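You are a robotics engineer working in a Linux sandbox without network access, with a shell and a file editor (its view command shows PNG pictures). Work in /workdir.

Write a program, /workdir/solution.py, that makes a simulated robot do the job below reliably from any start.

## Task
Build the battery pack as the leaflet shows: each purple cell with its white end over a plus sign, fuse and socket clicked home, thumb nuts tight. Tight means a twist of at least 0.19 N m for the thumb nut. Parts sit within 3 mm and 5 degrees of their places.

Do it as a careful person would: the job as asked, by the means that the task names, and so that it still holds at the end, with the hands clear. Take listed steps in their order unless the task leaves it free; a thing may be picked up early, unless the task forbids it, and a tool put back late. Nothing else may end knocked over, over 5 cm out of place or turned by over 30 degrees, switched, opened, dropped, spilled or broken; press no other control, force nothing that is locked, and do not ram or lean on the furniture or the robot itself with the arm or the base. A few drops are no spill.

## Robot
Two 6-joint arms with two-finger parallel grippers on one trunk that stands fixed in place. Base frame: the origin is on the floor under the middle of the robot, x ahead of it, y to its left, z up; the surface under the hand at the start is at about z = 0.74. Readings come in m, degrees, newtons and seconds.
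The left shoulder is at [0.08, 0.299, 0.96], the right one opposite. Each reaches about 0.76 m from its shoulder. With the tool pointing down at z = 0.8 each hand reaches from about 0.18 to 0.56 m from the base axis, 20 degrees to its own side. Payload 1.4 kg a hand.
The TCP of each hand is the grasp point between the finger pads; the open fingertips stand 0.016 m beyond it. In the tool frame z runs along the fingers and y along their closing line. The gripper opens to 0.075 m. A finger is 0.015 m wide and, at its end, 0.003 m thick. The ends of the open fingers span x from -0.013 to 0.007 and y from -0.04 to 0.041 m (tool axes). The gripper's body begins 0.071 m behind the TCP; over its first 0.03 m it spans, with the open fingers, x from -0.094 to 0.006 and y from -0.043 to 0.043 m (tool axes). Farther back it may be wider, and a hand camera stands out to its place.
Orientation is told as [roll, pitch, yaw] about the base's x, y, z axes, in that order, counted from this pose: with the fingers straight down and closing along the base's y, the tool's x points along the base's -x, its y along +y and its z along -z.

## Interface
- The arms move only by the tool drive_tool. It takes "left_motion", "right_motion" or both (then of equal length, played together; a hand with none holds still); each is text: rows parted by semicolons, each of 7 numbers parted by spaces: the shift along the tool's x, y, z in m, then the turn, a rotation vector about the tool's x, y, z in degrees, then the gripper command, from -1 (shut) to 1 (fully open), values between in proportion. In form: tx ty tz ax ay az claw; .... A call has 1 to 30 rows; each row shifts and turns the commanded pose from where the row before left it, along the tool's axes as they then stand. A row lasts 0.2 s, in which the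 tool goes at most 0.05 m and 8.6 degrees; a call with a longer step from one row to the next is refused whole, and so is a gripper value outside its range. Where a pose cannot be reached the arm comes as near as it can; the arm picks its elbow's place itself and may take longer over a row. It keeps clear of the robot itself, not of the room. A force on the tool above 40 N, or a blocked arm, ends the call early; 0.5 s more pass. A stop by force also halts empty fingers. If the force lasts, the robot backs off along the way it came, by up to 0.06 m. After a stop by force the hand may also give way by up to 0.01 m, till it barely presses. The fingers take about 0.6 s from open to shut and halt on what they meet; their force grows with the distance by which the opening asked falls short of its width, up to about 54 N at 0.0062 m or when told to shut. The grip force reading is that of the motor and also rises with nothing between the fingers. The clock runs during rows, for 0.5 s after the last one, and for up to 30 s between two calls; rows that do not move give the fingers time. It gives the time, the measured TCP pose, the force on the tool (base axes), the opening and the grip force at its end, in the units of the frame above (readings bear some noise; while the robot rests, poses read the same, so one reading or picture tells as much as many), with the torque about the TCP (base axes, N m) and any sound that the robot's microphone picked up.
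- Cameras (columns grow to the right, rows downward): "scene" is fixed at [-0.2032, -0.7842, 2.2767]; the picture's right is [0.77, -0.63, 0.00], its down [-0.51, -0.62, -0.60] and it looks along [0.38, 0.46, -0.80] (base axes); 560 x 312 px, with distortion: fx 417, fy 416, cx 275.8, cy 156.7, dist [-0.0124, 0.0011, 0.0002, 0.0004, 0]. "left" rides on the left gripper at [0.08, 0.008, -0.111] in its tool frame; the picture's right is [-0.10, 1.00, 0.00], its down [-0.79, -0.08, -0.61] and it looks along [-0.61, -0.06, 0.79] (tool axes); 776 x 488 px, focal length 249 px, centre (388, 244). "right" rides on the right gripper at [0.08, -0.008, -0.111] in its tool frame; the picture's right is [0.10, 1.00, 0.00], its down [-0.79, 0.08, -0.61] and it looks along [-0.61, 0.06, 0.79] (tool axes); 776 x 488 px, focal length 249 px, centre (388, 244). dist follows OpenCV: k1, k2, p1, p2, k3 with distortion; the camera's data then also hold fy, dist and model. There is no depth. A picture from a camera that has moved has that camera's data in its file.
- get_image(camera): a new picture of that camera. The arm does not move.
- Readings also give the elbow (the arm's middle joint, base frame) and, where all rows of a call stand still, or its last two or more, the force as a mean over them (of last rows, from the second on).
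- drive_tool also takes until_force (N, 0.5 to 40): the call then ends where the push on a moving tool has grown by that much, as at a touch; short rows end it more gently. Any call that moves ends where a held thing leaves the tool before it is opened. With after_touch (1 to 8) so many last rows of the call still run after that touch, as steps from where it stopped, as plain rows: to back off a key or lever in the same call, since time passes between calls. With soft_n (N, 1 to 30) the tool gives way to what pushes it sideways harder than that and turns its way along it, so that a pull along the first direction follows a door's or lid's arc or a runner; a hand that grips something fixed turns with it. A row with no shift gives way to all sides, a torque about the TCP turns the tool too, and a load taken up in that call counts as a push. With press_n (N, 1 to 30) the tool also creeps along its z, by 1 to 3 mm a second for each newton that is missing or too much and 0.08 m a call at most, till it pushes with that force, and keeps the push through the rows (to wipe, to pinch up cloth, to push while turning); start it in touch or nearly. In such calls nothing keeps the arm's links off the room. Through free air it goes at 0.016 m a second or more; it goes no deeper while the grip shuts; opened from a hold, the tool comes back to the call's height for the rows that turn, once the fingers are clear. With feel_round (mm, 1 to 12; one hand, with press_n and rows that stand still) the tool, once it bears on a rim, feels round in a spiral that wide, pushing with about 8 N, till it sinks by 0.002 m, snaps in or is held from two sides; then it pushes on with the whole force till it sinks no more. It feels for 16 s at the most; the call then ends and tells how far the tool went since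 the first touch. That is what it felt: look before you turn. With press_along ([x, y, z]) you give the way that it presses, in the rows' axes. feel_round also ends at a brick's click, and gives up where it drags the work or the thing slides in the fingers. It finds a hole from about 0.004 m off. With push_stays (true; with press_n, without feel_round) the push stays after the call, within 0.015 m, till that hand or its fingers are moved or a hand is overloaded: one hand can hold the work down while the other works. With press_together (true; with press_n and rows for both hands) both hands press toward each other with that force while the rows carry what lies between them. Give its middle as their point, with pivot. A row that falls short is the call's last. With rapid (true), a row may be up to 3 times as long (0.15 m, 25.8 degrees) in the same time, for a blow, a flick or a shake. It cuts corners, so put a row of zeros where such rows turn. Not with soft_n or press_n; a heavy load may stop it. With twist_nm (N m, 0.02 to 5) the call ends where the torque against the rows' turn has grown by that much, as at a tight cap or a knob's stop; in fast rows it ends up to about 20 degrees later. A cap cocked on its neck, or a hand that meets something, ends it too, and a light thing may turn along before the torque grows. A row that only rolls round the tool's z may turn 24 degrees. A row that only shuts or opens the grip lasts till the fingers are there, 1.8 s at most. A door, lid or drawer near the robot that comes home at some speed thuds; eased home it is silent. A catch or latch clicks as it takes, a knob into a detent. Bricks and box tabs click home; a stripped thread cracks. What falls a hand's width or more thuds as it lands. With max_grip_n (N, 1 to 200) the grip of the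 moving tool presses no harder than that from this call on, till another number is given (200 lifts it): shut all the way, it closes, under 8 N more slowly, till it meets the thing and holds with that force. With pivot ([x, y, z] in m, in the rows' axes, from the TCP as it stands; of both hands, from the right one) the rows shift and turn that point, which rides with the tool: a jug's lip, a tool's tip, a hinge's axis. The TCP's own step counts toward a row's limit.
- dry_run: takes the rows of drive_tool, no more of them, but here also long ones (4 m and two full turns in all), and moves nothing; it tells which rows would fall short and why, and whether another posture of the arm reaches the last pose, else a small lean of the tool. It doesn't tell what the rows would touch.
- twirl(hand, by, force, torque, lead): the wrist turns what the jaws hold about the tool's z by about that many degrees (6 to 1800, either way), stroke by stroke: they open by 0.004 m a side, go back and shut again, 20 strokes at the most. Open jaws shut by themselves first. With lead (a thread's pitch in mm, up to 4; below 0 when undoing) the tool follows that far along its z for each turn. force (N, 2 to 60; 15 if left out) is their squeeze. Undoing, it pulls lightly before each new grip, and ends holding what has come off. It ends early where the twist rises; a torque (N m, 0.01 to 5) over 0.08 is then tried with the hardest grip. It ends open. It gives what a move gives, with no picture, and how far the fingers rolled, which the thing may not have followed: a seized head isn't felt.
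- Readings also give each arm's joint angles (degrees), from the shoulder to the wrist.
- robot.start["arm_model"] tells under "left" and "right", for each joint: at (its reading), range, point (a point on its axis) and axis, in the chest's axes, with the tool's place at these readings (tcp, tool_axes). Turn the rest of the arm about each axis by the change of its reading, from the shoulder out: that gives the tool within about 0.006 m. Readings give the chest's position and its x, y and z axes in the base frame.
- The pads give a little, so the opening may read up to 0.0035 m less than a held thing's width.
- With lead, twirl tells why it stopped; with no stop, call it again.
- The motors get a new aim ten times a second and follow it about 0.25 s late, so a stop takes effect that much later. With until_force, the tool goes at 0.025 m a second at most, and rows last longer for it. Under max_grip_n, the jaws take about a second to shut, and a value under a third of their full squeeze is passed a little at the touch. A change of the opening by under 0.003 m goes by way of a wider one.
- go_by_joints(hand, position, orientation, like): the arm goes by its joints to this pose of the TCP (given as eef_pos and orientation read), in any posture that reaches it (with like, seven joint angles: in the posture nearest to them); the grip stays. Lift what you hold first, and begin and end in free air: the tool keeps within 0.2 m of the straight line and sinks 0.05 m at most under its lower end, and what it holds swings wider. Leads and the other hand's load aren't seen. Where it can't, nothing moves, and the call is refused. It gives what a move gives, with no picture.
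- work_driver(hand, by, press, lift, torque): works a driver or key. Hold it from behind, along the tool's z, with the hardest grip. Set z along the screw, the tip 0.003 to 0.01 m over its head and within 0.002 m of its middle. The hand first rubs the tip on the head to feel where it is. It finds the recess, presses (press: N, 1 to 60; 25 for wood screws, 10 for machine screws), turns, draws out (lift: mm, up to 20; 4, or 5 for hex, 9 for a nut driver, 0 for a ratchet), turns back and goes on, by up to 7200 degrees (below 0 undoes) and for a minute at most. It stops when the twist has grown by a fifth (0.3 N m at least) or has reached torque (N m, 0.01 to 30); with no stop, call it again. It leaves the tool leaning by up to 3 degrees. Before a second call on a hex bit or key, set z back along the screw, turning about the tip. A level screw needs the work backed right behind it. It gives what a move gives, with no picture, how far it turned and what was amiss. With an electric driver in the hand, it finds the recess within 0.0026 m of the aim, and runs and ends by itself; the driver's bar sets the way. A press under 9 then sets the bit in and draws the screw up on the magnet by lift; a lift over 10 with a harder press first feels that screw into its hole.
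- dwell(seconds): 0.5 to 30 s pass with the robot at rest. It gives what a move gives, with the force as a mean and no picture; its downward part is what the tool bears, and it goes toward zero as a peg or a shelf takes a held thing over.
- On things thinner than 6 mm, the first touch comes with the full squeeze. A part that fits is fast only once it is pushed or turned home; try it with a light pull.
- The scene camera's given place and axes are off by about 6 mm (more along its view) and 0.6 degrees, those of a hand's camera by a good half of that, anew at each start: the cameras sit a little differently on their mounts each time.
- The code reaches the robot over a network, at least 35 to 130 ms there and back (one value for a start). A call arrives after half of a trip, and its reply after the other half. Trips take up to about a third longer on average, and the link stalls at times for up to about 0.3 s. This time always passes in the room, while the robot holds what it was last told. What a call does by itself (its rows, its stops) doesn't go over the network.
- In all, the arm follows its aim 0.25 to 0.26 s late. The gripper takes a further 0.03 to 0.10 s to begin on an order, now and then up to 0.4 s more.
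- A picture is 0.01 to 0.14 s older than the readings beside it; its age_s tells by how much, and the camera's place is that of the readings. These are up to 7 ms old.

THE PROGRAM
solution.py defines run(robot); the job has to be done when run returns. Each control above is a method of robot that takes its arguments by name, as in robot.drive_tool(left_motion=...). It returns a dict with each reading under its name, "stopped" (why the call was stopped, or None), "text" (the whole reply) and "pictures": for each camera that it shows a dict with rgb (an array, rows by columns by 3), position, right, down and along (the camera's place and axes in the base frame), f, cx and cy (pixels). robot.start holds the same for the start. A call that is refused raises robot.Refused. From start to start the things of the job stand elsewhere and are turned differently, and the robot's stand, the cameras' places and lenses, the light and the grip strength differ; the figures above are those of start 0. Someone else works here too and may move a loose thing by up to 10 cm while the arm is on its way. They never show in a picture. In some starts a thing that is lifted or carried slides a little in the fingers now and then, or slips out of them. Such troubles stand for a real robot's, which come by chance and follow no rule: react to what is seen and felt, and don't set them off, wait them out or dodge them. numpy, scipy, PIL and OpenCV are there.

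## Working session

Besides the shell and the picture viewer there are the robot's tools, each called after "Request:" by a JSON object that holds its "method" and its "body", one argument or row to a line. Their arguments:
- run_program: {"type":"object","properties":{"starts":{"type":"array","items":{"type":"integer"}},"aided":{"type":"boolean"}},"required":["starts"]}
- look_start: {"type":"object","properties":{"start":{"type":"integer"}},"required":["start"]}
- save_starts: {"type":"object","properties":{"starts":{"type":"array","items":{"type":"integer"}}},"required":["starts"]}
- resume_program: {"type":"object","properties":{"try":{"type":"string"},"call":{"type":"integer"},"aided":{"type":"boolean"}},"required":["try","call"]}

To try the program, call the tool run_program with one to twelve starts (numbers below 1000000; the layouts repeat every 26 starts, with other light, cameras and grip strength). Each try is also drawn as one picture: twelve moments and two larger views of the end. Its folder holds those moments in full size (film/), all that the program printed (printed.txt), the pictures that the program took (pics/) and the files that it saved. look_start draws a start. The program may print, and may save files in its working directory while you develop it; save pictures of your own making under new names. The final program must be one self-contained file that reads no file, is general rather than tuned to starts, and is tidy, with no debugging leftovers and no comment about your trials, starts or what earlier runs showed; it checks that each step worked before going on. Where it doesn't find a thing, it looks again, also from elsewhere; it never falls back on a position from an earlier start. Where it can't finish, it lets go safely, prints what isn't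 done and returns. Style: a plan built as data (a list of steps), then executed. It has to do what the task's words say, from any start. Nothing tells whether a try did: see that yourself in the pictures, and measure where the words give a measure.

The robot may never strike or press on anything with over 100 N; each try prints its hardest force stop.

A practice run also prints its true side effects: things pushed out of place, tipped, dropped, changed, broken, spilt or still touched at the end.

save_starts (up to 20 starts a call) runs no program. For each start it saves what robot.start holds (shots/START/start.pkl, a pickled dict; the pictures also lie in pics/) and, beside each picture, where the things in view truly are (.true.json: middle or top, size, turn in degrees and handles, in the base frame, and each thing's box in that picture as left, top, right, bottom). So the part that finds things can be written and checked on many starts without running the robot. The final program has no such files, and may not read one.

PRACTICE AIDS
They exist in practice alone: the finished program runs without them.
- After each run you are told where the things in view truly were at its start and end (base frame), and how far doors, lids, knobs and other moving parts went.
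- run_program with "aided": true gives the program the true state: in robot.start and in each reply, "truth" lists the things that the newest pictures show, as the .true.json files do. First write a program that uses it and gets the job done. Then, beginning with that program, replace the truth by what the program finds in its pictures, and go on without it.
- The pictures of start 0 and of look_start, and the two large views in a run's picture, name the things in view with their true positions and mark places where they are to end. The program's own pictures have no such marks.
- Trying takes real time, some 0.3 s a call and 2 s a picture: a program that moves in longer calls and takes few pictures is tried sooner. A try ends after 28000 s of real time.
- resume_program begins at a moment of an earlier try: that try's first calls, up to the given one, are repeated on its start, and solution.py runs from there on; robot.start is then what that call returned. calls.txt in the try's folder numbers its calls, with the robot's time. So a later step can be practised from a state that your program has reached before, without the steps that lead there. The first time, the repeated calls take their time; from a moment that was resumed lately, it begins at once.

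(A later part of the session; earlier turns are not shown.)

```bash
cd /workdir/dev; sed -n 286,310p src/k_handle.py; cat src/g_scene.py; cat main.py
```

```text
        """The best of a station's poses to let the load go in, counting further costs; and how far to open there."""
        station.costs[0, :, 0] += costs
        station.check_best(0, 0)
        if station.least[0, 0] == np.inf:
            raise Trouble("the %s can't be set down as it is held" % self.load.thing.kind.name)
        p = station.costs[0, :, 0].argmin()
        return station.poses[p], station.checked[p, 0]

    def let_go(self, opening, aside=None):
        """Opens the fingers, moves them aside if told to, and lifts them."""
        load, self.load = self.load, None
        load.thing.pose = inv(load.arm.error) @ load.pose
        load.arm.grip(opening)
        if aside is not None:
            load.arm.glide(shift(*aside) @ load.arm.meant, 3, until_force=GUARD_N)
        self.back_off(load.arm)

    def touch_down(self):
        """Lowers the load, if it is still held, till it meets what is under it."""
        load, arm = self.load, self.load.arm
        if arm.gap > 0.8:
            arm.glide(shift(z=-apply(arm.tool, load.points[:, :3])[:, 2].min()) @ arm.tool, 6, until_force=8)

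    def put_away(self, planned=None):
        """Leaves the load at a spare place: the planned one if it can; at the worst where it was, or tipped as it is held."""
from f_calib import *  # dev

# ---------------------------------------------------------------- the scene and ways through it

# The hands keep ahead of the robot's trunk and shoulders, and of the plate of its stand, which juts out over the bench.
STAND_X, STAND_UNDERSIDE, STAND_TOP, TRUNK_X = 166.0, 50.0, 128.0, 100.0
SHOULDER_X, SHOULDER_Y, SHOULDER_Z, SHOULDER_RADIUS = 60.0, 299.0, 262.0, 80.0
WHOLE_BENCH = (130, -750), (800, 520)
TALLEST_PART = 42.0
# The end of the wrist's motor, which sticks out ahead of the wrist.
MOTOR_REACH, MOTOR_RADIUS = 62.0, 38.0


def behind_stand(eyes, places):
    """How far each line of sight passes behind the front edge of the stand's plate."""
    share = np.clip((STAND_TOP - places[..., 2]) / np.maximum(eyes[..., 2] - places[..., 2], 1), 0, 1)
    return STAND_X - places[..., 0] - share * (eyes[..., 0] - places[..., 0])


def off_stand(ahead, high):
    """How far points are clear of the stand's plate."""
    return np.maximum(ahead - STAND_X, np.maximum(high - STAND_TOP, STAND_UNDERSIDE - high))


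def stand_room(arm, joints):
    """How far the hand is clear of the stand's plate by the readings; the robot halts by these."""
    tools = arm.model.forward(joints)
    return off_stand(*(tools[..., i, :3] @ HAND_HULL.T + tools[..., i, 3:] for i in (0, 2))).min(-1)


class Thing:
    """A thing on the bench. Its score tells how well it has been seen there; `sure`, that it needs no closer look."""

    def __init__(self, kind, at):
        self.kind, self.pose, self.score, self.sure, self.failures = kind, at, 0.0, False, 0

    @property
    def place(self):
        return self.pose[:3, 3]

    def bounds(self):
        middle = apply(self.pose, self.kind.body.bounds.mean(0))
        half = np.abs(self.pose[:3, :3]) @ self.kind.size / 2
        return middle - half, middle + half

    def distance(self, points):
        return self.kind.body.distance(apply(inv(self.pose), points))


class Scene:
    """What stands on the bench: things of known shape, and a map of the heights of all else."""

    def __init__(self):
        self.things, self.area, self.corner = [], None, None
        self.heights, self.wide_heights, self.bare = None, None, None

    def chart(self, views, least_height):
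        """Maps the bench's edges, the tall things that stand around, and how far it is bare round each spot, parts aside."""
        def square(cells):
            return np.ones((cells, cells), np.uint8)

        overhead = Overhead(views, *WHOLE_BENCH, 5.0)
        heights = np.full((len(overhead.x), len(overhead.y)), 300, np.float32)
        for level, view in itertools.product((160, 120, 90, 60, 30, 0), views):
            bench = (overhead.layer(view, level) == BENCH).astype(np.uint8)
            heights[cv2.morphologyEx(bench, cv2.MORPH_OPEN, square(5)) > 0] = level
        heights[overhead.share((BLACK, PURPLE), 0) > 0.6] = 0
        bare = (overhead.share((BENCH,), 0) > 0.6).astype(np.uint8)
        wide = cv2.morphologyEx(bare, cv2.MORPH_OPEN, square(4))
        front, left = np.flatnonzero(wide.sum(1) > 15)[0], np.flatnonzero(wide.sum(0) > 8)[-1]
        heights[:front + 8], heights[:, left - 6:] = 0, 0
        for thing in self.things:
            cells = np.column_stack(overhead.cells(apply(thing.pose, thing.kind.body.corners))[::-1])
            outline = cv2.convexHull(cells.astype(np.int32))
            cv2.fillConvexPoly(heights, outline, 0)
            if thing.kind.holds and not self.ground(thing.place):
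                cv2.polylines(cv2.fillConvexPoly(bare, outline, 1), [outline], True, 1, 4)
        heights = cv2.morphologyEx(heights * (heights > 60), cv2.MORPH_OPEN, square(11))
        self.heights = np.maximum(cv2.morphologyEx(heights, cv2.MORPH_CLOSE, square(13)), least_height)
        self.wide_heights = cv2.dilate(self.heights, cv2.getStructuringElement(cv2.MORPH_ELLIPSE, (15, 15)))
        self.bare = overhead.step * cv2.distanceTransform(np.pad(bare[1:-1, 1:-1], 1), cv2.DIST_L2, 3)
        self.area, self.corner = Overhead([], *WHOLE_BENCH, overhead.step), (overhead.x[front], overhead.y[left])

    def around(self, place, reach, skip=()):
        """The shapes and poses of the things near a place."""
        return [(thing.kind.shape, thing.pose) for thing in self.things
                if thing not in skip and thing.kind not in (MAT, TRAY)
                and np.linalg.norm(np.clip(place, *thing.bounds()) - place) < reach]

    def behind(self, thing, place, reach):
        """The same, for the things that may hide a thing at that place or show round it. The lid veils them all."""
        return [] if thing.kind is LID else self.around(place, reach, [thing])

    def on_bench(self, place):
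        return (place[..., 0] > self.corner[0]) & (place[..., 1] < self.corner[1])

    def is_tall(self, place):
        return self.heights[self.area.cells(place)] > 60

    def wrist_room(self, arm, joints):
        """How far the wrist's motor stays above the tall things."""
        if not self.area:
            return np.full(joints.shape[:-1], np.inf)
        end = (arm.base @ arm.model.frames(joints)[4] @ (-MOTOR_REACH, 0, 0, 1))[..., :3]
        return end[..., 2] - MOTOR_RADIUS - self.wide_heights[self.area.cells(end)]

    def ground(self, place):
        """The height of the bench, or of the mat or tray on it."""
        return max([0.0] + [thing.kind.body.solids[0].corners[:, 2].max() for thing in self.things
                            if thing.kind in (MAT, TRAY) and thing.distance([[*place[:2], thing.place[2] + 2]])[0] < 0])

    def clearance(self, frames, points, skip=(), enough=15.0, floor=0.0):
        """For each frame: the room that points riding on it have, beyond what they need."""
        frames = np.reshape(frames, (-1, 4, 4))
        world = (points[:, :3] @ frames[:, :3, :3].transpose(0, 2, 1) + frames[:, None, :3, 3]).astype(np.float32)
        ahead, high = world[..., 0], world[..., 2]
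        room = np.minimum(off_stand(ahead, high), np.minimum(high - floor, ahead - TRUNK_X))
        shoulder = np.hypot(ahead - SHOULDER_X, np.abs(world[..., 1]) - SHOULDER_Y) - SHOULDER_RADIUS
        room = np.minimum(room, np.maximum(shoulder, high - SHOULDER_Z))
        if self.area:
            room = np.minimum(room, high - self.heights[self.area.cells(world)])
        room = (room - points[:, 3]).min(1, initial=enough)
        frame, point = np.nonzero((high < 75 + enough) & (room > -3)[:, None])
        world = world[frame, point]
        for thing in self.things:
            if thing not in skip:
                low, high = thing.bounds()
                near = np.flatnonzero(((world > low - enough - 8) & (world < high + enough + 8)).all(1))
                for batch in np.array_split(near, len(near) // 4000 + 1) if len(near) else ():
                    distance = thing.distance(world[batch])
                    np.minimum.at(room, frame[batch], distance - points[point[batch], 3])
        return room

    @staticmethod
    def raised(arm, joints, height, drawn_in=0.0):
        """Joints with the tool at least at that height, and drawn in by so much; by more where the arm is too short."""
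        tool = arm.tool_at(joints)
        rise = max(height - tool[2, 3], 0)
        inward = unit((arm.model.foot - tool[:3, 3]) * [1, 1, 0])
        options = arm.joints_for(np.array([shift(*rise * (Z + k * inward) + drawn_in * inward) @ tool
                                           for k in (0, 0.15, 0.3, 0.6)]))
        return arm.model.clip(options[np.argmax(np.minimum(arm.model.slack(options), 1))])

    def way(self, arm, goal, points, skip=()):
        """Joint waypoints to the goal that keep the points clear of all things, also of unseen parts.

        A route is a height, and how far the arm is drawn in on leaving and on arriving; the lowest and straightest
        one with room enough is taken. It may begin in a tight spot, but then gets no tighter."""
        def lifted(joints, height, drawn_in):
            """From an end of the way up to the route; by the stand, this goes forward first."""
            low = arm.tool_at(joints)[2, 3]
            out = min(drawn_in, 0)
            steps = [(0, 0), *((z, out) for z in np.arange(low, height, 25)), (height, out), (height, drawn_in)]
            return [self.raised(arm, joints, *step) for step in steps]

        def room_on(waypoints, may_begin_tight):
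            path = np.vstack([np.linspace(a, b, int(np.abs(b - a).max() / 1.5) + 1)
                              for a, b in zip(waypoints, waypoints[1:])] + [goal])
            rooms, wrist = self.clearance(arm.tool_at(path), points, skip, floor=TALLEST_PART - 12), self.wrist_room(arm, path)
            rooms = np.min([rooms, wrist + 12 - min(wrist[0], wrist[-1], 12), stand_room(arm, path) + 2], 0)
            if rooms.min() < 0 and may_begin_tight:
                return max(rooms.min(), min(rooms[np.argmax(rooms >= 0):].min(), rooms.min() - rooms[0] + 1, 0))
            return rooms.min()

        straight = [(height, 0, 0) for height in (0, 55, 70, 85, 100, 120, 145, 180, 220)]
        bent = [(height, *bend) for bend in ((50, 50), (0, 70), (70, 0), (120, 120), (-30, -30), (0, -80), (-80, 0))
                for height in (90, 145, 220)]
        most, best = -np.inf, None
        for height, leaving, arriving in straight + bent:
            waypoints = np.array(lifted(arm.goal, height, leaving) + lifted(goal, height, arriving)[::-1] + [goal])
            room = room_on(waypoints, height >= 90)
            if room > most + 2 * (most >= 0):
                most, best = room, waypoints
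            if room >= 12 or most >= 5 and (height, leaving, arriving) == straight[-1]:
                break
        if most < 0:
            raise Blocked("there is no free way for the %s arm" % arm.side)
        return best

    def viewpoints(self, arm, target, spots):
        """Free joint poses in which the target lies at one of the spots of the tool's frame."""
        bearing = heading(target - arm.model.foot)
        turns = np.array([tool_pose(target, bearing + yaw, forward)
                          for yaw in range(-100, 101, 20) for forward in (-32, -15, 0, 15, 30, 42, 54)])
        tools = np.concatenate([turns @ shift(*-np.array(spot, float)) for spot in spots])
        joints = arm.joints_for(tools)
        good = np.flatnonzero((arm.model.slack(joints) > 5) & (self.wrist_room(arm, joints) > 5) & (stand_room(arm, joints) > 10)
                              & (behind_stand((tools @ arm.mount)[:, :3, 3], target) < -10))
        good = good[self.clearance(tools[good], hand_points(FULL_GAP), floor=TALLEST_PART - 18) >= 14]
        return joints[good], tools[good] @ arm.mount
"""dev runner: the job with checkpoints, truth in the log, and resuming"""
from s2 import *
from l_job import *
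def truth(R,kind,near):
    key={'lid':'lid','bar':'bar','blue plate':'plate','red plate':'plate'}.get(kind.name,kind.name)
    T=[(np.array(t['centre'])*1e3-[0,0,740],t.get('yaw'),t.get('tilt')) for t in (R.truth or []) if key in t['name']]
    return min(T,key=lambda t:np.linalg.norm(t[0]-near),default=None)
def start(robot):
    n=0;path=None
    if robot.start['clock']>1:
        R=json.load(open('/workdir/dev/resume.json'));path=min(list(R)[::-1],key=lambda f:round(abs(R[f]-robot.start["clock"]),1));n=int(path.split('ck_')[1].split('_')[0])
    robot=Recorder(robot,n);install(robot)
    mf=open('meas.pkl','wb')
    def meas(w,seat,fit,view):
        L=w.load;H=inv(w.housing.pose);E=inv(L.arm.error);now=E@L.pose;t=truth(robot,seat.kind,now[:3,3])
        pickle.dump(dict(n=robot.n,name=seat.name,side=L.arm.side,now=H@now,fit=H@E@fit.pose,taken=H@E@L.arm.tool@inv(L.taken),tool=H@E@L.arm.tool,truth=t,score=fit.score,H=w.housing.pose,err=L.arm.error),mf);mf.flush()
    a_geom.HOOKS['meas']=meas
    if not path: w=Assembler(robot);w.plus=w.survey();w.views=None;log('plus',w.plus);return w
    w=load_state(path,robot);w.__class__=Assembler
    for k,v in dict(farthest=w.scene.corner[0]+300,placed=[],current=None,searches=0,heard=0,plus=PLUS_SIDES).items(): w.__dict__.setdefault(k,v)
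    for t in w.scene.things: t.__dict__.setdefault('failures',0);t.__dict__.setdefault('sure',t.score>.75 and t.kind not in(FUSE,SOCKET,BOARD))
    for a in w.arms:
        a.robot=robot;a.read(robot.start)
        if 'goal' not in a.__dict__: a.goal,a.drag,a.lag=a.aim,np.zeros(6),np.zeros(6)
    return w
def dropper(w,steps,seed):
    """practice only: lets the load fall once in each of these steps, somewhere on its first long carry"""
    rnd=np.random.default_rng(seed);plain=Arm.send;todo=set(steps)
    def send(arm,aims,**o):
        if not(w.load and w.step in todo and len(aims)>9 and not o): return plain(arm,aims,**o)
        todo.discard(w.step);k=int(rnd.uniform(.25,1)*(len(aims)-2));keep=arm.opening
        claw=lambda v:np.clip(2*v/FULL_GAP-1,-1,1)
        if not plain(arm,aims[:k]): return False
        arm.opening=min(w.load.width+14,75);plain(arm,aims[k:k+2]);arm.opening=0;plain(arm,[arm.aim]*3)
        arm.goal,arm.aim,arm.drag,arm.astray,arm.stopped=arm.joints,arm.aim,np.zeros(6),True,'PRACTICE DROP'
        log('DROPPED',w.load.thing.kind.name,'at',w.load.pose[:3,3].round(),'housing',w.housing.place.round());return False
    Arm.send=send
def run(robot,skip=(),last=99,tries=4,near=True,drops=(),seed=0):
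    import l_job;l_job.TRIES=tries;stuck=0
    w=start(robot);R=w.arms[0].robot;w.step=getattr(w,'step',0)
    if drops: dropper(w,drops,seed+int(robot.start['clock']*10+1e4*robot.start['left_eef_pos'][0]))
    try:
        plan=leaflet_seats(w.housing.pose,w.plus)
        w.step=getattr(w,'step',0)
        if w.step==0 and near and not getattr(w,'neared',0):
            checkpoint(w,'near')
            for t in list(w.shut_in(plan)): log('BRING NEAR',t.kind.name);w.bring_near(t)
            w.neared=1
        while w.step<min(len(plan),last):
            seat=plan[w.step]
            if w.step not in skip:
                checkpoint(w,seat.name)
                try: w.fill(seat)
                except Stuck as e:
                    log('STUCK',e);print('STUCK',e);stuck+=1
                    if stuck>2 or w.step<2: break
                log('truth',truth(R,seat.kind,seat.place),'seat',seat.place)
            w.step+=1
        w.park();print('done')
    except Exception: log(traceback.format_exc());print(traceback.format_exc()[-300:])
    checkpoint(w,'end');import resource;log('mem',resource.getrusage(0).ru_maxrss//1000)
```

```bash
cd /workdir/dev; cat src/d_hand.py; cat ed.py; cat lg.sh; cat q8.py
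```

```text
from b_arm import *  # dev
from c_vision import *  # dev

# ---------------------------------------------------------------- the hand

# Friction leaves each joint so many degrees behind its aim.
DEAD_BANDS = np.array([0.05, 0.3, 0.1, 0.5, 0.45, 0.5])
MOST_LAG = 1.6
FULL_GAP = 75.0
TIP = 16.0
# Sections of a finger: tool z, front x, outer and inner face counted from half the gap.
FINGER_SECTIONS = ((TIP, -5.4, 2.74, 0.13), (2, -18, 5.24, 0.13), (-11, -29.8, 7.63, 0.96),
                   (-40, -56.4, 19.84, 2.88), (-54, -72, 28, 3.0))
FINGER_BACK = 5.65
FINGER_CORNERS = 16
HAND_HULL = np.vstack([grid((-95, 8), (-43, 43), (-58, -80, -100)), grid((-78, 7), (-48, 48), -60),
                       grid(95, (-20, 20), (-104, -132))])


class Trouble(Exception):
    """A step went wrong."""


class Blocked(Trouble):
    """An arm has no free way."""


class Stuck(Exception):
    """Trying again won't help."""


def hand_shape(gap):
    solids = [box((-94, 3), (-42, 42), (-66, -85), "hand", 0),
              box((-80, -7), (-39, 39), (-85, -104), "hand", 0),
              rod(2, (-43, 0), 31, (-100, -210), "hand", 0)]
    for side in (1, -1):
        for k in range(4):
            corners = [(x, side * (gap / 2 + y), z) for z, front, outer, inner in FINGER_SECTIONS[k:k + 2]
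                       for x, y in ((front, inner), (FINGER_BACK, inner), (FINGER_BACK, outer), (front, inner + 1.5))]
            edges = [(0, 4), (2, 6)] * (k < 3) + [(0, 1), (1, 2), (2, 3), (3, 0)] * (k == 0)
            solids.append(hull(corners, "hand", edges, 1.5))
        solids.append(box((-80, 7), (0, side * (gap / 2 + 29)), (-54, -72), "hand", 0))
    return Shape(solids)


@functools.lru_cache(maxsize=64)
def hand_points(gap):
    """Points on the hand and its camera, the fingers' corners last; a fourth column has the room that each needs."""
    points = [grid(np.linspace(-95, 8, 6), np.linspace(-43, 43, 5), (-58, -100)),
              grid((-78, -35, 7), (-gap / 2 - 29, gap / 2 + 29), (-54, -72)),
              grid((70, 95), (-20, 0, 20), (-104, -132)), grid((20, 45), (-15, 15), -116),
              grid((-75, -43, -11), (-31, 0, 31), (-140, -190))]
    corners = []
    for side in (1, -1):
        rings = [[(x, side * (gap / 2 + y), z) for x, y in (
            (front, inner), (FINGER_BACK, inner), (FINGER_BACK, outer), (front / 2, 0.8 * outer), (front, inner + 1.5))]
            for z, front, outer, inner in FINGER_SECTIONS]
        corners += [np.array(ring)[[2, 4]] for ring in rings[:4]]
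        points += [rings[0], along(*rings[0][:2], 2.5)[0], along(rings[0][2], rings[0][4], 2.5)[0]]
        for step, lower, upper in zip((2.5, 4, 8, 12), rings, rings[1:]):
            points += [along(a, b, step)[0] for a, b in zip(lower, upper)]
    points = np.vstack(points + corners)
    return np.c_[points, 0.04 * np.hypot(points[:, 0], points[:, 2] - TIP)]


def reported_camera(picture):
    axes = Rotation.from_matrix(np.array([picture[k] for k in ("right", "down", "along")]).T).as_matrix()
    return pose(np.array(picture["position"]) * 1000 - BENCH_Z * Z, axes)


class Arm:
    """One arm. Its poses are true poses: the readings, corrected by the calibration.

    goal: where the joints are meant to be. aim: what the motors are told for that. drag: on which side of its
    dead band each joint is, from -1 to 1. lag: what else keeps them off their aim. error: the move that takes
    the scene to where this arm, as it stands, sees it."""

    def __init__(self, robot, side):
        self.robot, self.side = robot, side
        self.sign = 1 if side == "left" else -1
        self.model = Kinematics(robot.start, side)
        self.offsets, self.give, self.base = np.zeros(6), USUAL_GIVE, np.eye(4)
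        self.clicks = 0
        self.read(robot.start)
        self.told_mount = inv(self.model.forward(self.joints)) @ reported_camera(robot.start["pictures"][side])
        self.mount, self.balance, self.sharpness = self.told_mount, np.ones(3, np.float32), 1.0
        self.goal, self.aim, self.drag, self.lag = self.joints, self.joints, np.zeros(6), np.zeros(6)
        self.error = np.eye(4)
        self.opening, self.astray = FULL_GAP, False

    def read(self, reply):
        name = self.side + "_"
        axes = Rotation.from_euler("xyz", reply[name + "orientation"], degrees=True).as_matrix()
        told = pose(np.array(reply[name + "eef_pos"]) * 1000 - BENCH_Z * Z, axes) @ POINTING_DOWN
        self.joints = self.model.inverse(told)
        self.gap = reply[name + "finger_gap"] * 1000
        self.force = np.array(reply[name + "wrist_force"])
        self.moment = np.array(reply[name + "moment"])
        self.stopped = reply["stopped"] or ("out of reach" if "out of reach" in reply["text"] else None)
        self.clicks += "snap" in reply["text"] or "click" in reply["text"]
        extra = [l for l in reply["text"].split("\n") if not l.startswith(("stops so far", "left_", "right_", "chest", "clock", "left joints allow", "right joints allow"))]  # dev
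        if self.stopped or extra: log("    TEXT", self.stopped, "|", extra)  # dev

    def tool_at(self, joints):
        return self.base @ self.model.forward(joints + self.offsets + self.give * self.model.weight_torques(joints))

    def joints_for(self, tools):
        joints = self.model.inverse(inv(self.base) @ tools) - self.offsets
        return joints - self.give * self.model.weight_torques(joints)

    @property
    def tool(self):
        return self.tool_at(self.joints)

    @property
    def meant(self):
        return self.tool_at(self.goal)

    def send(self, aims, **options):
        """Plays one row for each joint aim. Tells whether they all ran."""
        tools = self.model.forward(np.vstack([self.aim, aims]))
        claw = np.clip(2 * self.opening / FULL_GAP - 1, -1, 1)
        rows = [" ".join(f"{v:.6f}" for v in (*step[:3, 3] / 1000, *np.degrees(rotvec(step)), claw))
                for step in inv(tools[:-1]) @ tools[1:]]
        for first in range(0, len(rows), 30):
            motion = {self.side + "_motion": "; ".join(rows[first:first + 30])}
            try:
                self.read(self.robot.drive_tool(**motion, **options))
            except self.robot.Refused as refusal:
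                self.stopped, self.lag = str(refusal), np.zeros(6)
                log("REFUSED", refusal)  # dev
            if self.stopped or "press_n" in options:
                self.goal, self.aim, self.drag, self.astray = self.joints, self.joints, np.zeros(6), True
                return False
        self.aim = aims[-1]
        return True

    def play(self, goals, **options):
        """Takes the joints through one goal a row, aiming beyond each by their dead bands."""
        aims, side = [], self.drag
        for goal in goals:
            side = np.clip(side + (goal - self.goal) / 0.08, -1, 1)
            self.goal, self.drag = goal, self.drag + np.clip(side - self.drag, -0.7, 0.7)
            aims.append(goal + self.lag + DEAD_BANDS * self.drag)
        return self.send(aims, **options)

    def get_bearings(self):
        """Rows are steps from the last aim. After a stop, this sets that aim anew; the hand must be in free air."""
        tool = self.model.forward(self.joints)
        angles = Rotation.from_matrix((tool @ POINTING_DOWN)[:3, :3]).as_euler("xyz", degrees=True)
        aim = self.joints
        with contextlib.suppress(self.robot.Refused):
            self.read(self.robot.go_by_joints(hand=self.side, orientation=angles.tolist(),
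                                              position=((tool[:3, 3] + BENCH_Z * Z) / 1000).tolist()))
            self.goal, self.aim, self.drag, self.astray = aim, aim, np.zeros(6), False

    def follow(self, waypoints, pace=30.0, **options):
        """Goes through joint waypoints, at some `pace` mm a row at most, starting and ending smoothly."""
        corners = np.vstack([self.goal, waypoints])
        fine = np.vstack([np.linspace(a, b, 8, endpoint=False) for a, b in zip(corners, corners[1:])] + [corners[-1]])
        tools = self.model.forward(fine)
        steps = inv(tools[:-1]) @ tools[1:]
        turns = np.degrees(Rotation.from_matrix(steps[:, :3, :3]).magnitude())
        rows = np.maximum(np.linalg.norm(steps[:, :3, 3], axis=1) / pace, turns / min(7.5, pace / 3))
        rows = np.r_[0, np.cumsum(rows + 1e-9)]
        count = int(np.ceil(rows[-1])) + 4
        speeds = np.minimum(1, (np.minimum(np.arange(count), np.arange(count)[::-1]) + 0.5) / 3.5)
        marks = np.cumsum(speeds) / speeds.sum() * rows[-1]
        return self.play(np.array([np.interp(marks, rows, column) for column in fine.T]).T, **options)

    def glide(self, target, pace=8.0, **options):
        """Goes straight to a tool pose."""
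        start = self.meant
        tools = [nudged(start, share * difference(target, start)) for share in np.linspace(0.1, 1, 10)]
        return self.follow(self.model.clip(self.joints_for(np.array(tools))), pace, **options)

    def learn_lag(self, trust):
        """After a free move: notes how far the joints stay from their goal."""
        if np.abs(self.goal - self.joints).max() < 1.5 * MOST_LAG:
            self.lag = np.clip(self.lag + trust * (self.goal - self.joints), -MOST_LAG, MOST_LAG)

    def bear_down(self, force, slide=None, **options):
        """Presses straight down, and slides meanwhile if told to; the rows' axes are those of the readings."""
        here, below = self.model.forward(self.joints_for(np.array([self.tool, shift(z=-5) @ self.tool])))
        moves = np.zeros((3, 3)) if slide is None else np.outer(np.linspace(-0.4, 1, 30).clip(0), slide)
        joints = self.joints_for(np.array([shift(*move) @ self.tool for move in moves]))
        self.send(self.aim + joints - joints[0], press_n=force,
                  press_along=unit((inv(here) @ below)[:3, 3]).tolist(), **options)

    def grip(self, opening, **options):
        self.opening = opening
        return self.send([self.aim], **options)

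    def look(self):
        picture = self.robot.get_image(camera=self.side)["pictures"][self.side]
        view = View(picture, None)
        view.arm, view.gap = self, self.gap
        view.joints = self.model.inverse(reported_camera(picture) @ inv(self.told_mount))
        self.situate(view)
        return view

    def situate(self, view):
        view.camera = self.tool_at(view.joints) @ self.mount
        view.balance = self.balance
        view.riders = [(hand_shape(view.gap), inv(self.mount))]
def sub(f,a,b,n=1):
    f=f if '.' in f else __import__('glob').glob('/workdir/dev/src/%s_*.py'%f)[0]
    s=open(f).read();assert s.count(a)>=1,(f,a);open(f,'w').write(s.replace(a,b) if n==0 else s.replace(a,b,n))
def between(f,a,b,new):
    f=f if '.' in f else __import__('glob').glob('/workdir/dev/src/%s_*.py'%f)[0]
    s=open(f).read();i=s.index(a);j=s.index(b,i) if b else len(s);open(f,'w').write(s[:i]+new+s[j:])
#!/bin/bash
# lg.sh RUN [from] [to] [level]: compact log; level 0 = steps, 1 = + two-space lines, 2 = all
f=$(ls -d /workdir/runs/$1*| head -1)/log.txt
awk -v a=${2:-0} -v b=${3:-99999} -v l=${4:-1} '{n=$1+0; if ($1 !~ /^[0-9]+$/) {print; next} if (n<a||n>b) next; s=substr($0,length($1)+2); if (l<2 && s ~ /^    / && s !~ /TEXT/) next; if (l<1 && s ~ /^  /) next; print}' $f | sed -E 's/array//g; s/ +/ /g; s/\. / /g; s/\.\]/]/g; s/\[ /[/g; s/-0 /0 /g; s/TEXT (stopped[^|]*)\| \[.stopped[^]]*\]/\1/; s/; the commanded pose[^|]*//; s/stopped in row ([0-9]+) \((.)[a-z]* hand\)/stop r\1\2/; s/the force on the tool changed by as much as was asked/touch/' | cut -c1-${W:-190}
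from gv import *
import sys,time,a_geom
a_geom.HOOKS["log"]=lambda *a:print("     ",*[round(float(x),1) if isinstance(x,(float,np.floating)) else x for x in a])
for run in sys.argv[1:]:
    w=state(run,95);sc=w.scene;H=w.housing.pose;print(run,H[:3,3])
    w.placed=[];w.__class__=Assembler
    plan=leaflet_seats(H,PLUS_SIDES)
    t0=time.time();print('shut',[(t.kind.name,t.place.round()) for t in w.shut_in(plan)],round(time.time()-t0,1))
    for s in plan:
        things=sorted([t for t in w.loose() if t.kind is s.kind],key=lambda t:np.linalg.norm(t.place-s.place))
        if not things: continue
        t0=time.time()
        try:
            m=plan_move(sc,w.arms,things[:4],s);t=m.thing
        except Trouble as e: print('   TROUBLE',e);t=things[0]
        print(s.name,round(time.time()-t0,1))
        t.pose=s.pose;w.placed.append(t)
```

```bash
cd /workdir/dev; cp -r src src_v5; W=200 ./lg.sh 034_start20 0 9999 0 | tail -40; cat hu1.py hu.py
```

```text
533 ===== cell 4 t 919 cpu 158
551 DROPPED cell at [383 217 53] housing [426 -29 2]
551 TROUBLE the left arm was stopped on its way: PRACTICE DROP
578 TROUBLE the cell is not in the fingers
621 truth (([418., 18., 19]), -90.0, 105) seat [425.3 22.8 18.8]
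621 ===== cell 5 t 1044 cpu 179
661 truth (([417., -5., 19]), -90.0, 17) seat [425.5 0.5 18.8]
661 ===== bar t 1109 cpu 187
662 TROUBLE the right arm was stopped on its way: out of reach
674 DROPPED bar at [417 -128 81] housing [426 -29 2]
674 TROUBLE the right arm was stopped on its way: PRACTICE DROP
721 truth (([418., 8., 36]), 90.0, 0) seat [425.4 13.4 35.4]
721 ===== fuse t 1192 cpu 199
738 DROPPED fuse at [548 -426 83] housing [426 -29 2]
738 TROUBLE the right arm was stopped on its way: PRACTICE DROP
793 truth (([396., -106., 27]), 90.0, 0) seat [404.3 -103 27 ]
793 ===== socket t 1294 cpu 214
811 DROPPED socket at [460 -325 162] housing [426 -29 2]
811 TROUBLE the right arm was stopped on its way: PRACTICE DROP
858 truth (([386., -136., 26]), -90.0, 2) seat [396 -132.5 25.5]
858 ===== board t 1378 cpu 219
877 DROPPED board at [336 -243 88] housing [426 -29 2]
877 TROUBLE the right arm was stopped on its way: PRACTICE DROP
923 truth (([436., -126., 32]), -90.0, 0) seat [444.7 -123 31.5]
923 ===== lid t 1485 cpu 232
935 DROPPED lid at [392 -20 82] housing [426 -29 2]
935 TROUBLE the right arm was stopped on its way: PRACTICE DROP
988 truth (([418., -33., 58]), -90.0, 2) seat [425.8 -28.8 51 ]
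988 ===== thumb nut 1 t 1578 cpu 244
999 TROUBLE the nut is not where it was
1024 TROUBLE the fingers don't get round the nut
1035 TROUBLE the nut is not where it was
1057 TROUBLE the nut is not where it was
1086 DROPPED nut at [456 -63 164] housing [426 -29 2]
1086 TROUBLE the right arm was stopped on its way: PRACTICE DROP
1161 TROUBLE no finger gets at the nut
1161 STUCK the thumb nut 1 could not be put in
1161 truth (([427., -130., 66]), 63.0, 2) seat [451.7 115.6 61.3]
1162 ===== end t 1869 cpu 335
1162 mem 384
from hu import *
a_geom.HOOKS['note']=lambda *a:print(*a) if 'hunt' in a[0] else 0
run='034_start15';ims=test(run,105,116,'blue plate',at=(537,54));w=state(run,105);V=views_between(run,105,116,w)
w.scene.things=[t for t in w.scene.things if t.kind is not BLUE_PLATE];ims=[];p=np.array([540,58,15.])
for v in V:
    s=Leftovers(v,w.scene.things);c=v.project(p);im=v.rgb[...,::-1].copy()
    vo=cv2.resize(s.votes[paint_numbers(BLUE_PLATE.shape)[0]][1:-1,1:-1],(776,488),interpolation=0)
    g=np.repeat(((vo+1)*127).astype(np.uint8)[...,None],3,2);h=90
    ims+=[cv2.resize(cv2.getRectSubPix(x,(2*h,2*h),tuple(map(float,c))),(320,320)) for x in (im,g)];print(v.camera[:3,3].round())
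sheet(ims[::2]+ims[1::2],5)
"""python hu.py RUN from to kind: hunts in the pictures of these calls"""
from gv import *
def views_between(run,a,b,w):
    L=LOG(run);V=[]
    for n in range(a,b+1):
        if L[n][0]=='get_image':
            arm,v=getview(run,n,w);V.append(v)
    return V
def test(run,a,b,name,at=None,reach=220,key=None,drop=None):
    w=state(run,a);kind=KINDS[name];V=views_between(run,a,b,w)
    T=truth_at(run,b,key or name.split()[-1]);t=min(T,key=lambda t:np.linalg.norm(t[0][:2]-at[:2])) if at else T[0]
    sc=w.scene;loose=[x for x in sc.things if x.kind is kind and x not in w.placed]
    sc.things.remove(min(loose,key=lambda x:np.linalg.norm(x.place[:2]-drop)) if drop else loose[0])
    for v in V:
        if w.over_housing(t[0]) or np.linalg.norm(t[0][:2]-w.housing.place[:2])<200:
            f=Fit([v],HOUSING,w.housing.pose,moved_to(stiffness(3,.6),v.camera[:3,3],w.housing.place),[],(7,4,2.5,1.5))
            if f.share>.4: v.camera=w.housing.pose@inv(f.pose)@v.camera
    print(run,name,'truth',t,len(V),'views');t0=time.process_time();ims=[]
    for k,th in enumerate(itertools.islice(hunt(sc,V,kind,t[0]-reach+20,t[0]+reach+20),3)):
        t1=time.process_time()-t0;p=th.pose;best=best_views(V,th.place,5);fit=locate(sc,th,best)
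        print('  ',p[:3,3].round(),'tilt',round(angle_between(p[:3,2],Z)),'->',fit.pose[:3,3].round(),'tilt',round(angle_between(fit.pose[:3,2],Z)),'yaw',round(heading(fit.pose[:3,0])),'score %.2f share %.2f agree %.2f'%(fit.score,fit.share,fit.agreement),'t %.1f'%t1)
        if k==0: ims+=[tile(v,fit.pose[:3,3],25+.5*kind.size.max(),[(e,o)],'%s %.2f'%(name,fit.score),300) for v,e,o in list(zip(best,fit.edges,fit.own))[:3]]
    return ims
if __name__=='__main__':
    a_geom.HOOKS['note']=lambda *a:print(*a) if 'hunt' in a[0] else 0
    sheet(test('033_start18',610,621,'lid'),3)
```

```bash
cd /workdir/dev; W=220 ./lg.sh 034_start20 923 1060 2 | cut -c1-210
```

```text
923 housing 0.65 539 1 err [-0.5 -1.3 0.7 0.1 -0.5 -0.1]
923 seat 0.84 0.87 miss 1.19 2.31 [-0.5 0.2 1.1 0 -3.4 -0.4]
923 truth (([436., -126., 32]), -90.0, 0) seat [444.7 -123 31.5]
923 ===== lid t 1485 cpu 232
923 plan first 0.07 last 0.01 direct 0.08
923 move lid [249 -32 19] right w 16.50 open 30.50 skew 0.00 cost 0.04 joints [56 33 98 51 -1 -18] direct
927 hover 0.77 0.75 139 [0.6 -0.7 1 0 0 0.5]
929 settle 1.48 1.18
930 down [0.1 0 0.1 -0.2 0 0 ] [-1.1 0 0.1]
931 gap 16.00 of 16.50
932 ways [0.0] 0
935 DROPPED lid at [392 -20 82] housing [426 -29 2]
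935 TROUBLE the right arm was stopped on its way: PRACTICE DROP
940 housing 0.59 437 1 err [0.9 -0.4 0.8 0.7 -0.2 -0.4]
942 housing 0.64 481 1 err [-0.2 0.1 0.9 0.2 -0.2 -0.2]
944 housing 0.65 385 1 err [-0.7 -2.3 -0.8 0.1 -0.4 -0.5]
946 housing 0.61 401 1 err [2 0.1 0.8 0.6 -0.1 0 ]
948 housing 0.72 454 1 err [0.9 0.6 1 0.1 0 -0.3]
948 match lid 0.00 -> [0.51, 0.31, 0.2, 0.15, 0.69] [-60.9 9.3 9.2 0.1 -12 0.7]
955 match lid 0.69 -> [0.6] [0.5 3.6 -1.2 0.7 -1 0.4]
955 plan first 0.23 last 0.01 direct 0.34
955 move lid [332 -7 30] left w 16.50 open 30.50 skew 0.00 cost 0.22 joints [-52 34 94 36 0 39] direct
959 hover 0.73 0.74 245 [-0.9 -0.4 1.1 0.5 0.5 -0.5]
961 settle 0.43 0.69
962 down [0 0.2 -0.4 -0.1 0.1 0.1] [-1.1 0.6 1.2]
963 gap 15.60 of 16.50
964 ways [0.10000000149011612] 0
967 housing 0.43 561 1 err [0.2 1.7 0.7 0 0.1 -0.1]
967 held [0.84, 0.84, 0.86] 0 100 [0.5 0.2 0.4 0.3 1.2 0 ] [0.6 0.2 0.2 0.2 1 0 ] gap 15.60
967 line-up 1.98 4.48 release [0 0 0 0 0 0] 24.50
969 settle 2.75 1.49
971 settle 0.87 0.75
972 housing 0.46 549 1 err [-0.2 1.5 0.8 0.2 0.1 -0.1]
972 held [0.86, 0.86, 0.86] 0 95 [0.2 0 0 0.1 0.5 0 ] [0.1 0 0 0 0.4 0 ] gap 15.60
972 line-up 1.02 1.19 release [0 0 0 0 0 0] 24.50
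974 settle 0.76 2.08
975 down 14.68 [-0.7 -0.5 0.5 -0.2 0 -0.2] [-0.2 0.4 -0.6]
976 down 7.34 [-0.4 -0.2 1.7 -0.2 0 -0.1] [-0.8 1.4 1.7]
977 down 0.00 [-0.7 -0.2 7.2 -0.4 0.1 -0.2] [-2.4 3.1 11.4]
978 housing 0.44 520 1 err [-1.3 1 0 0.4 -0.4 -0.3]
978 held [0.85, 0.85, 0.85] 0 95 [0.2 0 -0.2 -0.1 0.3 0.1] [0 0 0 0 0.1 0.1] gap 15.60
978 inserted 10.04 0.00 [0.1 0.2 8 -0.6 0.6 -0.1]
981 housing 0.33 254 5 err [0.9 -8.4 -8.5 -1.9 -0.1 -0.2]
981 seat 0.41 0.28 miss 7.26 10.21 [-2.9 2.1 4.9 1.3 2.2 -1.2]
984 housing 0.43 499 5 err [0.5 -2.2 0 0.5 -0.3 -0.2]
986 housing 0.40 332 5 err [-0.9 5.3 0.1 -0.2 0.1 0.2]
988 housing 0.51 372 2 err [2.6 1.1 0.8 -0.1 0.2 -0.6]
988 seat 0.66 0.53 miss 2.91 2.53 [1.2 -0.4 0.8 -0.5 0.4 0.6]
988 truth (([418., -33., 58]), -90.0, 2) seat [425.8 -28.8 51 ]
988 ===== thumb nut 1 t 1578 cpu 244
994 match nut 0.65 -> [0.76] [-0.5 -1.9 1 -31.3 4 -1.2]
994 plan first 0.04 last 0.03 direct 0.99
994 move nut [375 -235 11] left w 24.00 open 38.00 skew 0.00 cost 0.70 joints [-58 72 32 52 19 74] direct
999 hover 0.24 0.13 65 [-6.2 -5.4 0.6 0 0 0.2]
999 TROUBLE the nut is not where it was
1011 match nut 0.24 -> [0.67, 0.61, 0.65, 0.62] [0.5 1.8 -2.6 21.6 -7.1 -18.1]
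1017 match nut 0.67 -> [0.63, 0.72] [-0.1 -0.9 2.4 -16.7 4.6 23 ]
1017 plan first 0.17 last 0.03 direct 0.91
1017 move nut [375 -234 11] right w 24.00 open 38.00 skew 0.00 cost 0.20 joints [24 35 102 46 12 -48] direct
1020 hover 0.77 0.62 70 [0.4 1 0.4 0 0 -1.1]
1022 settle 0.35 0.47
1023 down [-1.6 -2.6 4.5 -1 0.1 -0.3] [-4 -0.2 13.8]
1024 TROUBLE the fingers don't get round the nut
1030 match nut 0.72 -> [0.87] [-0.4 0.1 1.1 -6 0.6 -4.9]
1030 plan first 0.20 last 0.03 direct 1.05
1030 move nut [375 -234 12] left w 24.00 open 38.00 skew 0.00 cost 0.77 joints [-58 70 34 51 19 74] direct
1035 hover 0.22 0.14 60 [-5.6 -6.8 0.7 0 0 -0.1]
1035 TROUBLE the nut is not where it was
1047 match nut 0.22 -> [0.85] [0.6 0.3 0.4 -1.3 0.2 1 ]
1053 match nut 0.85 -> [0.87] [-0.6 -0.4 -0.4 0.9 -0.1 -0.4]
1053 plan first 0.17 last 0.03 direct 1.21
1053 move nut [375 -234 12] left w 24.00 open 38.00 skew 0.00 cost 1.00 joints [-56 69 38 46 25 74] direct
1057 hover 0.00 0.09 32 [-0.3 1.2 -0.1 0 0 -0.1]
1057 TROUBLE the nut is not where it was
```

```bash
cd /workdir/dev; cat sh.py; python sh.py 034_start20 5 300 978-1057; for r in /workdir/runs/03[34]*; do echo $r; ./lg.sh $(basename $r) 0 9999 2 | awk '/===== lid/{f=1} /===== thumb nut 1/{f=0} f' | grep -E "inserted|seat|pressed|down 0.00|wiggle" | cut -c1-150; done
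```

```text
"""python sh.py RUN cols size n|a-b ...: sheet of the debug tiles of these calls"""
import sys,glob,cv2,numpy as np
from rec import folder
cols,size=int(sys.argv[2]),int(sys.argv[3]);F=[]
for a in sys.argv[4:]:
    run=sys.argv[1]
    if ':' in a: run,a=a.split(':');run=sys.argv[1].split('_')[0]+'_start'+run
    lo,hi=(a.split('-')*2)[:2] if '-' in a else (a,a)
    F+=[f for f in sorted(glob.glob(folder(run)+'/dbg/*.jpg')) if int(lo)<=int(f.split('/')[-1][:4])<=int(hi)]
ims=[cv2.resize(cv2.imread(f),(size,size),interpolation=cv2.INTER_AREA) for f in F]
while len(ims)%cols: ims.append(ims[0]*0)
cv2.imwrite('/workdir/v/a.png',np.vstack([np.hstack(ims[i:i+cols]) for i in range(0,len(ims),cols)]))
/workdir/runs/033_start13
879 wiggle -4.77 [-2.4 -0.8 -1.7]
881 down 0.00 [0.3 -2.4 0.7 -1 -0.1 0.1] [-2.4 0.7 4.5]
882 inserted 0.80 0.00 [-0.3 -1.3 0.6 0 -0.1 0.2]
885 seat 0.86 0.86 miss 1.04 7.40 [-0.3 -0.1 2.8 1.4 -1 0.2]
891 seat 0.69 0.56 miss 0.91 2.64 [0.4 0.2 -0.6 0.5 -0.7 0.1]
891 truth (([419., -184., 51]), -90.0, 0) seat [414.4 -192.4 51 ]
/workdir/runs/033_start14
756 down 0.00 [-0.3 1.8 8.6 0.8 0.3 0.3] [0.2 -2.4 11.3]
757 inserted 17.69 3.71 [1 0.1 11.1 1.1 0.1 0.5]
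760 wiggle -5.84 [0.7 -0.7 -2.4]
761 down 0.00 [0.3 0.5 3 0.6 -0.2 0.4] [4.6 -1.8 10 ]
762 inserted 6.96 3.71 [-0.2 0.9 2.5 0.1 -0.4 0.2]
765 seat 0.98 0.97 miss 2.33 3.40 [2.1 0.5 1 -0.7 -0.4 0 ]
765 truth (([568., -132., 51]), 90.0, 0) seat [570 -145.5 51 ]
/workdir/runs/033_start15
/workdir/runs/033_start16
1102 wiggle -1.25 [-4.5 -0.4 -2.3]
1104 down 0.00 [-1 1.8 8.3 1 0.2 0.2] [1.1 -0.7 6.7]
1105 inserted 12.90 0.00 [-0.8 2.2 10.6 0.7 0.4 0.4]
1108 wiggle 1.64 [-5.8 -0.6 0 ]
1109 down 0.00 [0.4 4.7 8.1 2.1 -0.1 0.5] [3.3 -0.1 1.2]
1110 inserted 12.92 0.00 [0.3 -0.4 7.6 1.9 -0.1 0.3]
1113 wiggle 0.92 [-4.7 -2.5 0.3]
1114 down 0.00 [0.1 1 5 1.6 0.4 0.2] [2.9 -3.7 2.3]
1115 inserted 11.41 0.00 [0.4 -0.5 6.4 1.8 -0.2 0.1]
1127 wiggle 2.27 [2.5 0.8 1.3]
1131 wiggle 2.53 [-3.8 -2 0.8]
1135 wiggle -3.44 [-4.2 -1.6 -1.6]
1137 down 0.00 [-0.2 1 5.9 1.1 -0.3 0.6] [-0.6 -3.5 2.6]
1138 inserted 13.14 0.00 [0.4 -0.9 9.8 1 0.8 0.1]
1155 wiggle 1.14 [-4.3 -0.4 0.4]
1159 wiggle 1.02 [-4.2 -1 2 ]
1163 wiggle 1.84 [-0.4 0.1 2.4]
1194 wiggle -2.83 [2.8 1.5 1.9]
1195 down 0.00 [-0.2 0.4 5.2 -0.3 -0.7 0.3] [-2.6 0.5 6 ]
1196 inserted 9.18 0.00 [-0.3 0.7 7.9 -0.4 0.2 0 ]
1199 seat 0.96 0.94 miss 1.02 10.33 [0.4 -0.1 3.9 2.2 0.4 0.1]
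1205 seat 0.65 0.46 miss 0.79 1.33 [-0.2 -0.4 -0.3 0.3 0.3 0.1]
1205 truth (([568., -33., 51]), 90.0, 0) seat [571.1 -25.4 51 ]
/workdir/runs/033_start17
1349 wiggle -1.76 [-4.6 -2.5 -2.7]
1351 inserted 18.76 3.71 [2.7 0.4 14.3 0.3 0.1 0.2]
1354 wiggle -1.90 [-4.7 -3.1 -2 ]
1355 down 0.00 [0.5 -1.1 10.4 -0.1 -0.9 0.2] [2.5 1.4 12.4]
1356 inserted 17.27 3.71 [0.9 -0.7 12.4 -0.1 -1.1 0.3]
1359 wiggle -2.18 [-4.1 -2.4 -0.4]
1360 down 0.00 [2 -1.8 7.6 -0.8 -0.8 0.2] [-3 -1.6 8.2]
1361 inserted 13.55 3.71 [0.6 -0.5 6.5 -0.9 -1.1 0.1]
1364 seat 0.69 0.65 miss 3.09 22.13 [-0.2 -1 11.2 -3.8 0.7 0.4]
1370 seat 0.58 0.40 miss 0.85 6.21 [-0.1 0.5 3.9 -0.7 0.6 -0.2]
1370 seat 0.58 miss 1.83 13.59 [0.1 0.2 7.3 -1.4 -2.9 0.3]
1391 wiggle -5.35 [2.4 0.1 1.2]
1393 down 0.00 [0.2 -1 1.8 -0.6 -0.1 0 ] [3 1.6 8.6]
1394 inserted 8.45 0.00 [1.6 -0.1 3.9 -1.6 -0.3 0.1]
1397 seat 0.80 0.72 miss 2.20 7.70 [1 0.5 6.7 0.2 -0.7 -0.3]
1403 seat 0.53 0.33 miss 0.56 3.71 [0.3 -0.1 3 0.1 -0.6 0 ]
1403 seat 0.67 miss 1.22 10.55 [0.2 -0.4 5.1 -2 0 0.1]
1427 down 0.00 [0.6 1.8 4.8 0.2 -0.3 -0.3] [2.3 1.9 8.8]
1428 inserted 9.80 0.00 [0.3 2.5 6.8 1.1 -0.1 0.3]
1431 seat 0.66 0.63 miss 4.54 15.93 [1.4 -3.1 8 -2.5 1.5 -0.3]
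1437 seat 0.56 0.40 miss 1.02 7.22 [-0.2 0.1 3.9 -1 0.7 -0.2]
1437 seat 0.51 miss 1.38 7.66 [-0.8 0.3 6 -0.3 1.2 -0.1]
1446 pressed [-1.2 -0.7 0.6] [-0.2 1.7 9.6]
1448 seat 0.65 0.44 miss 4.62 12.86 [0.4 1.7 5.1 2.2 -2.2 1 ]
1455 seat 0.51 0.30 miss 2.58 3.54 [0.8 -0.5 3.5 0 0 0.6]
1455 seat 0.59 miss 1.03 10.09 [0.2 -0.5 6.1 -1.3 -0.5 0 ]
1455 truth (([518., 16., 58]), -90.0, 2) seat [521.4 26.6 51 ]
/workdir/runs/033_start18
815 truth (([487., -76., 49]), 140.0, 15) seat [566.4 -92 51 ]
/workdir/runs/034_start15
/workdir/runs/034_start19
/workdir/runs/034_start20
977 down 0.00 [-0.7 -0.2 7.2 -0.4 0.1 -0.2] [-2.4 3.1 11.4]
978 inserted 10.04 0.00 [0.1 0.2 8 -0.6 0.6 -0.1]
981 seat 0.41 0.28 miss 7.26 10.21 [-2.9 2.1 4.9 1.3 2.2 -1.2]
988 seat 0.66 0.53 miss 2.91 2.53 [1.2 -0.4 0.8 -0.5 0.4 0.6]
988 truth (([418., -33., 58]), -90.0, 2) seat [425.8 -28.8 51 ]
/workdir/runs/034_start21
```

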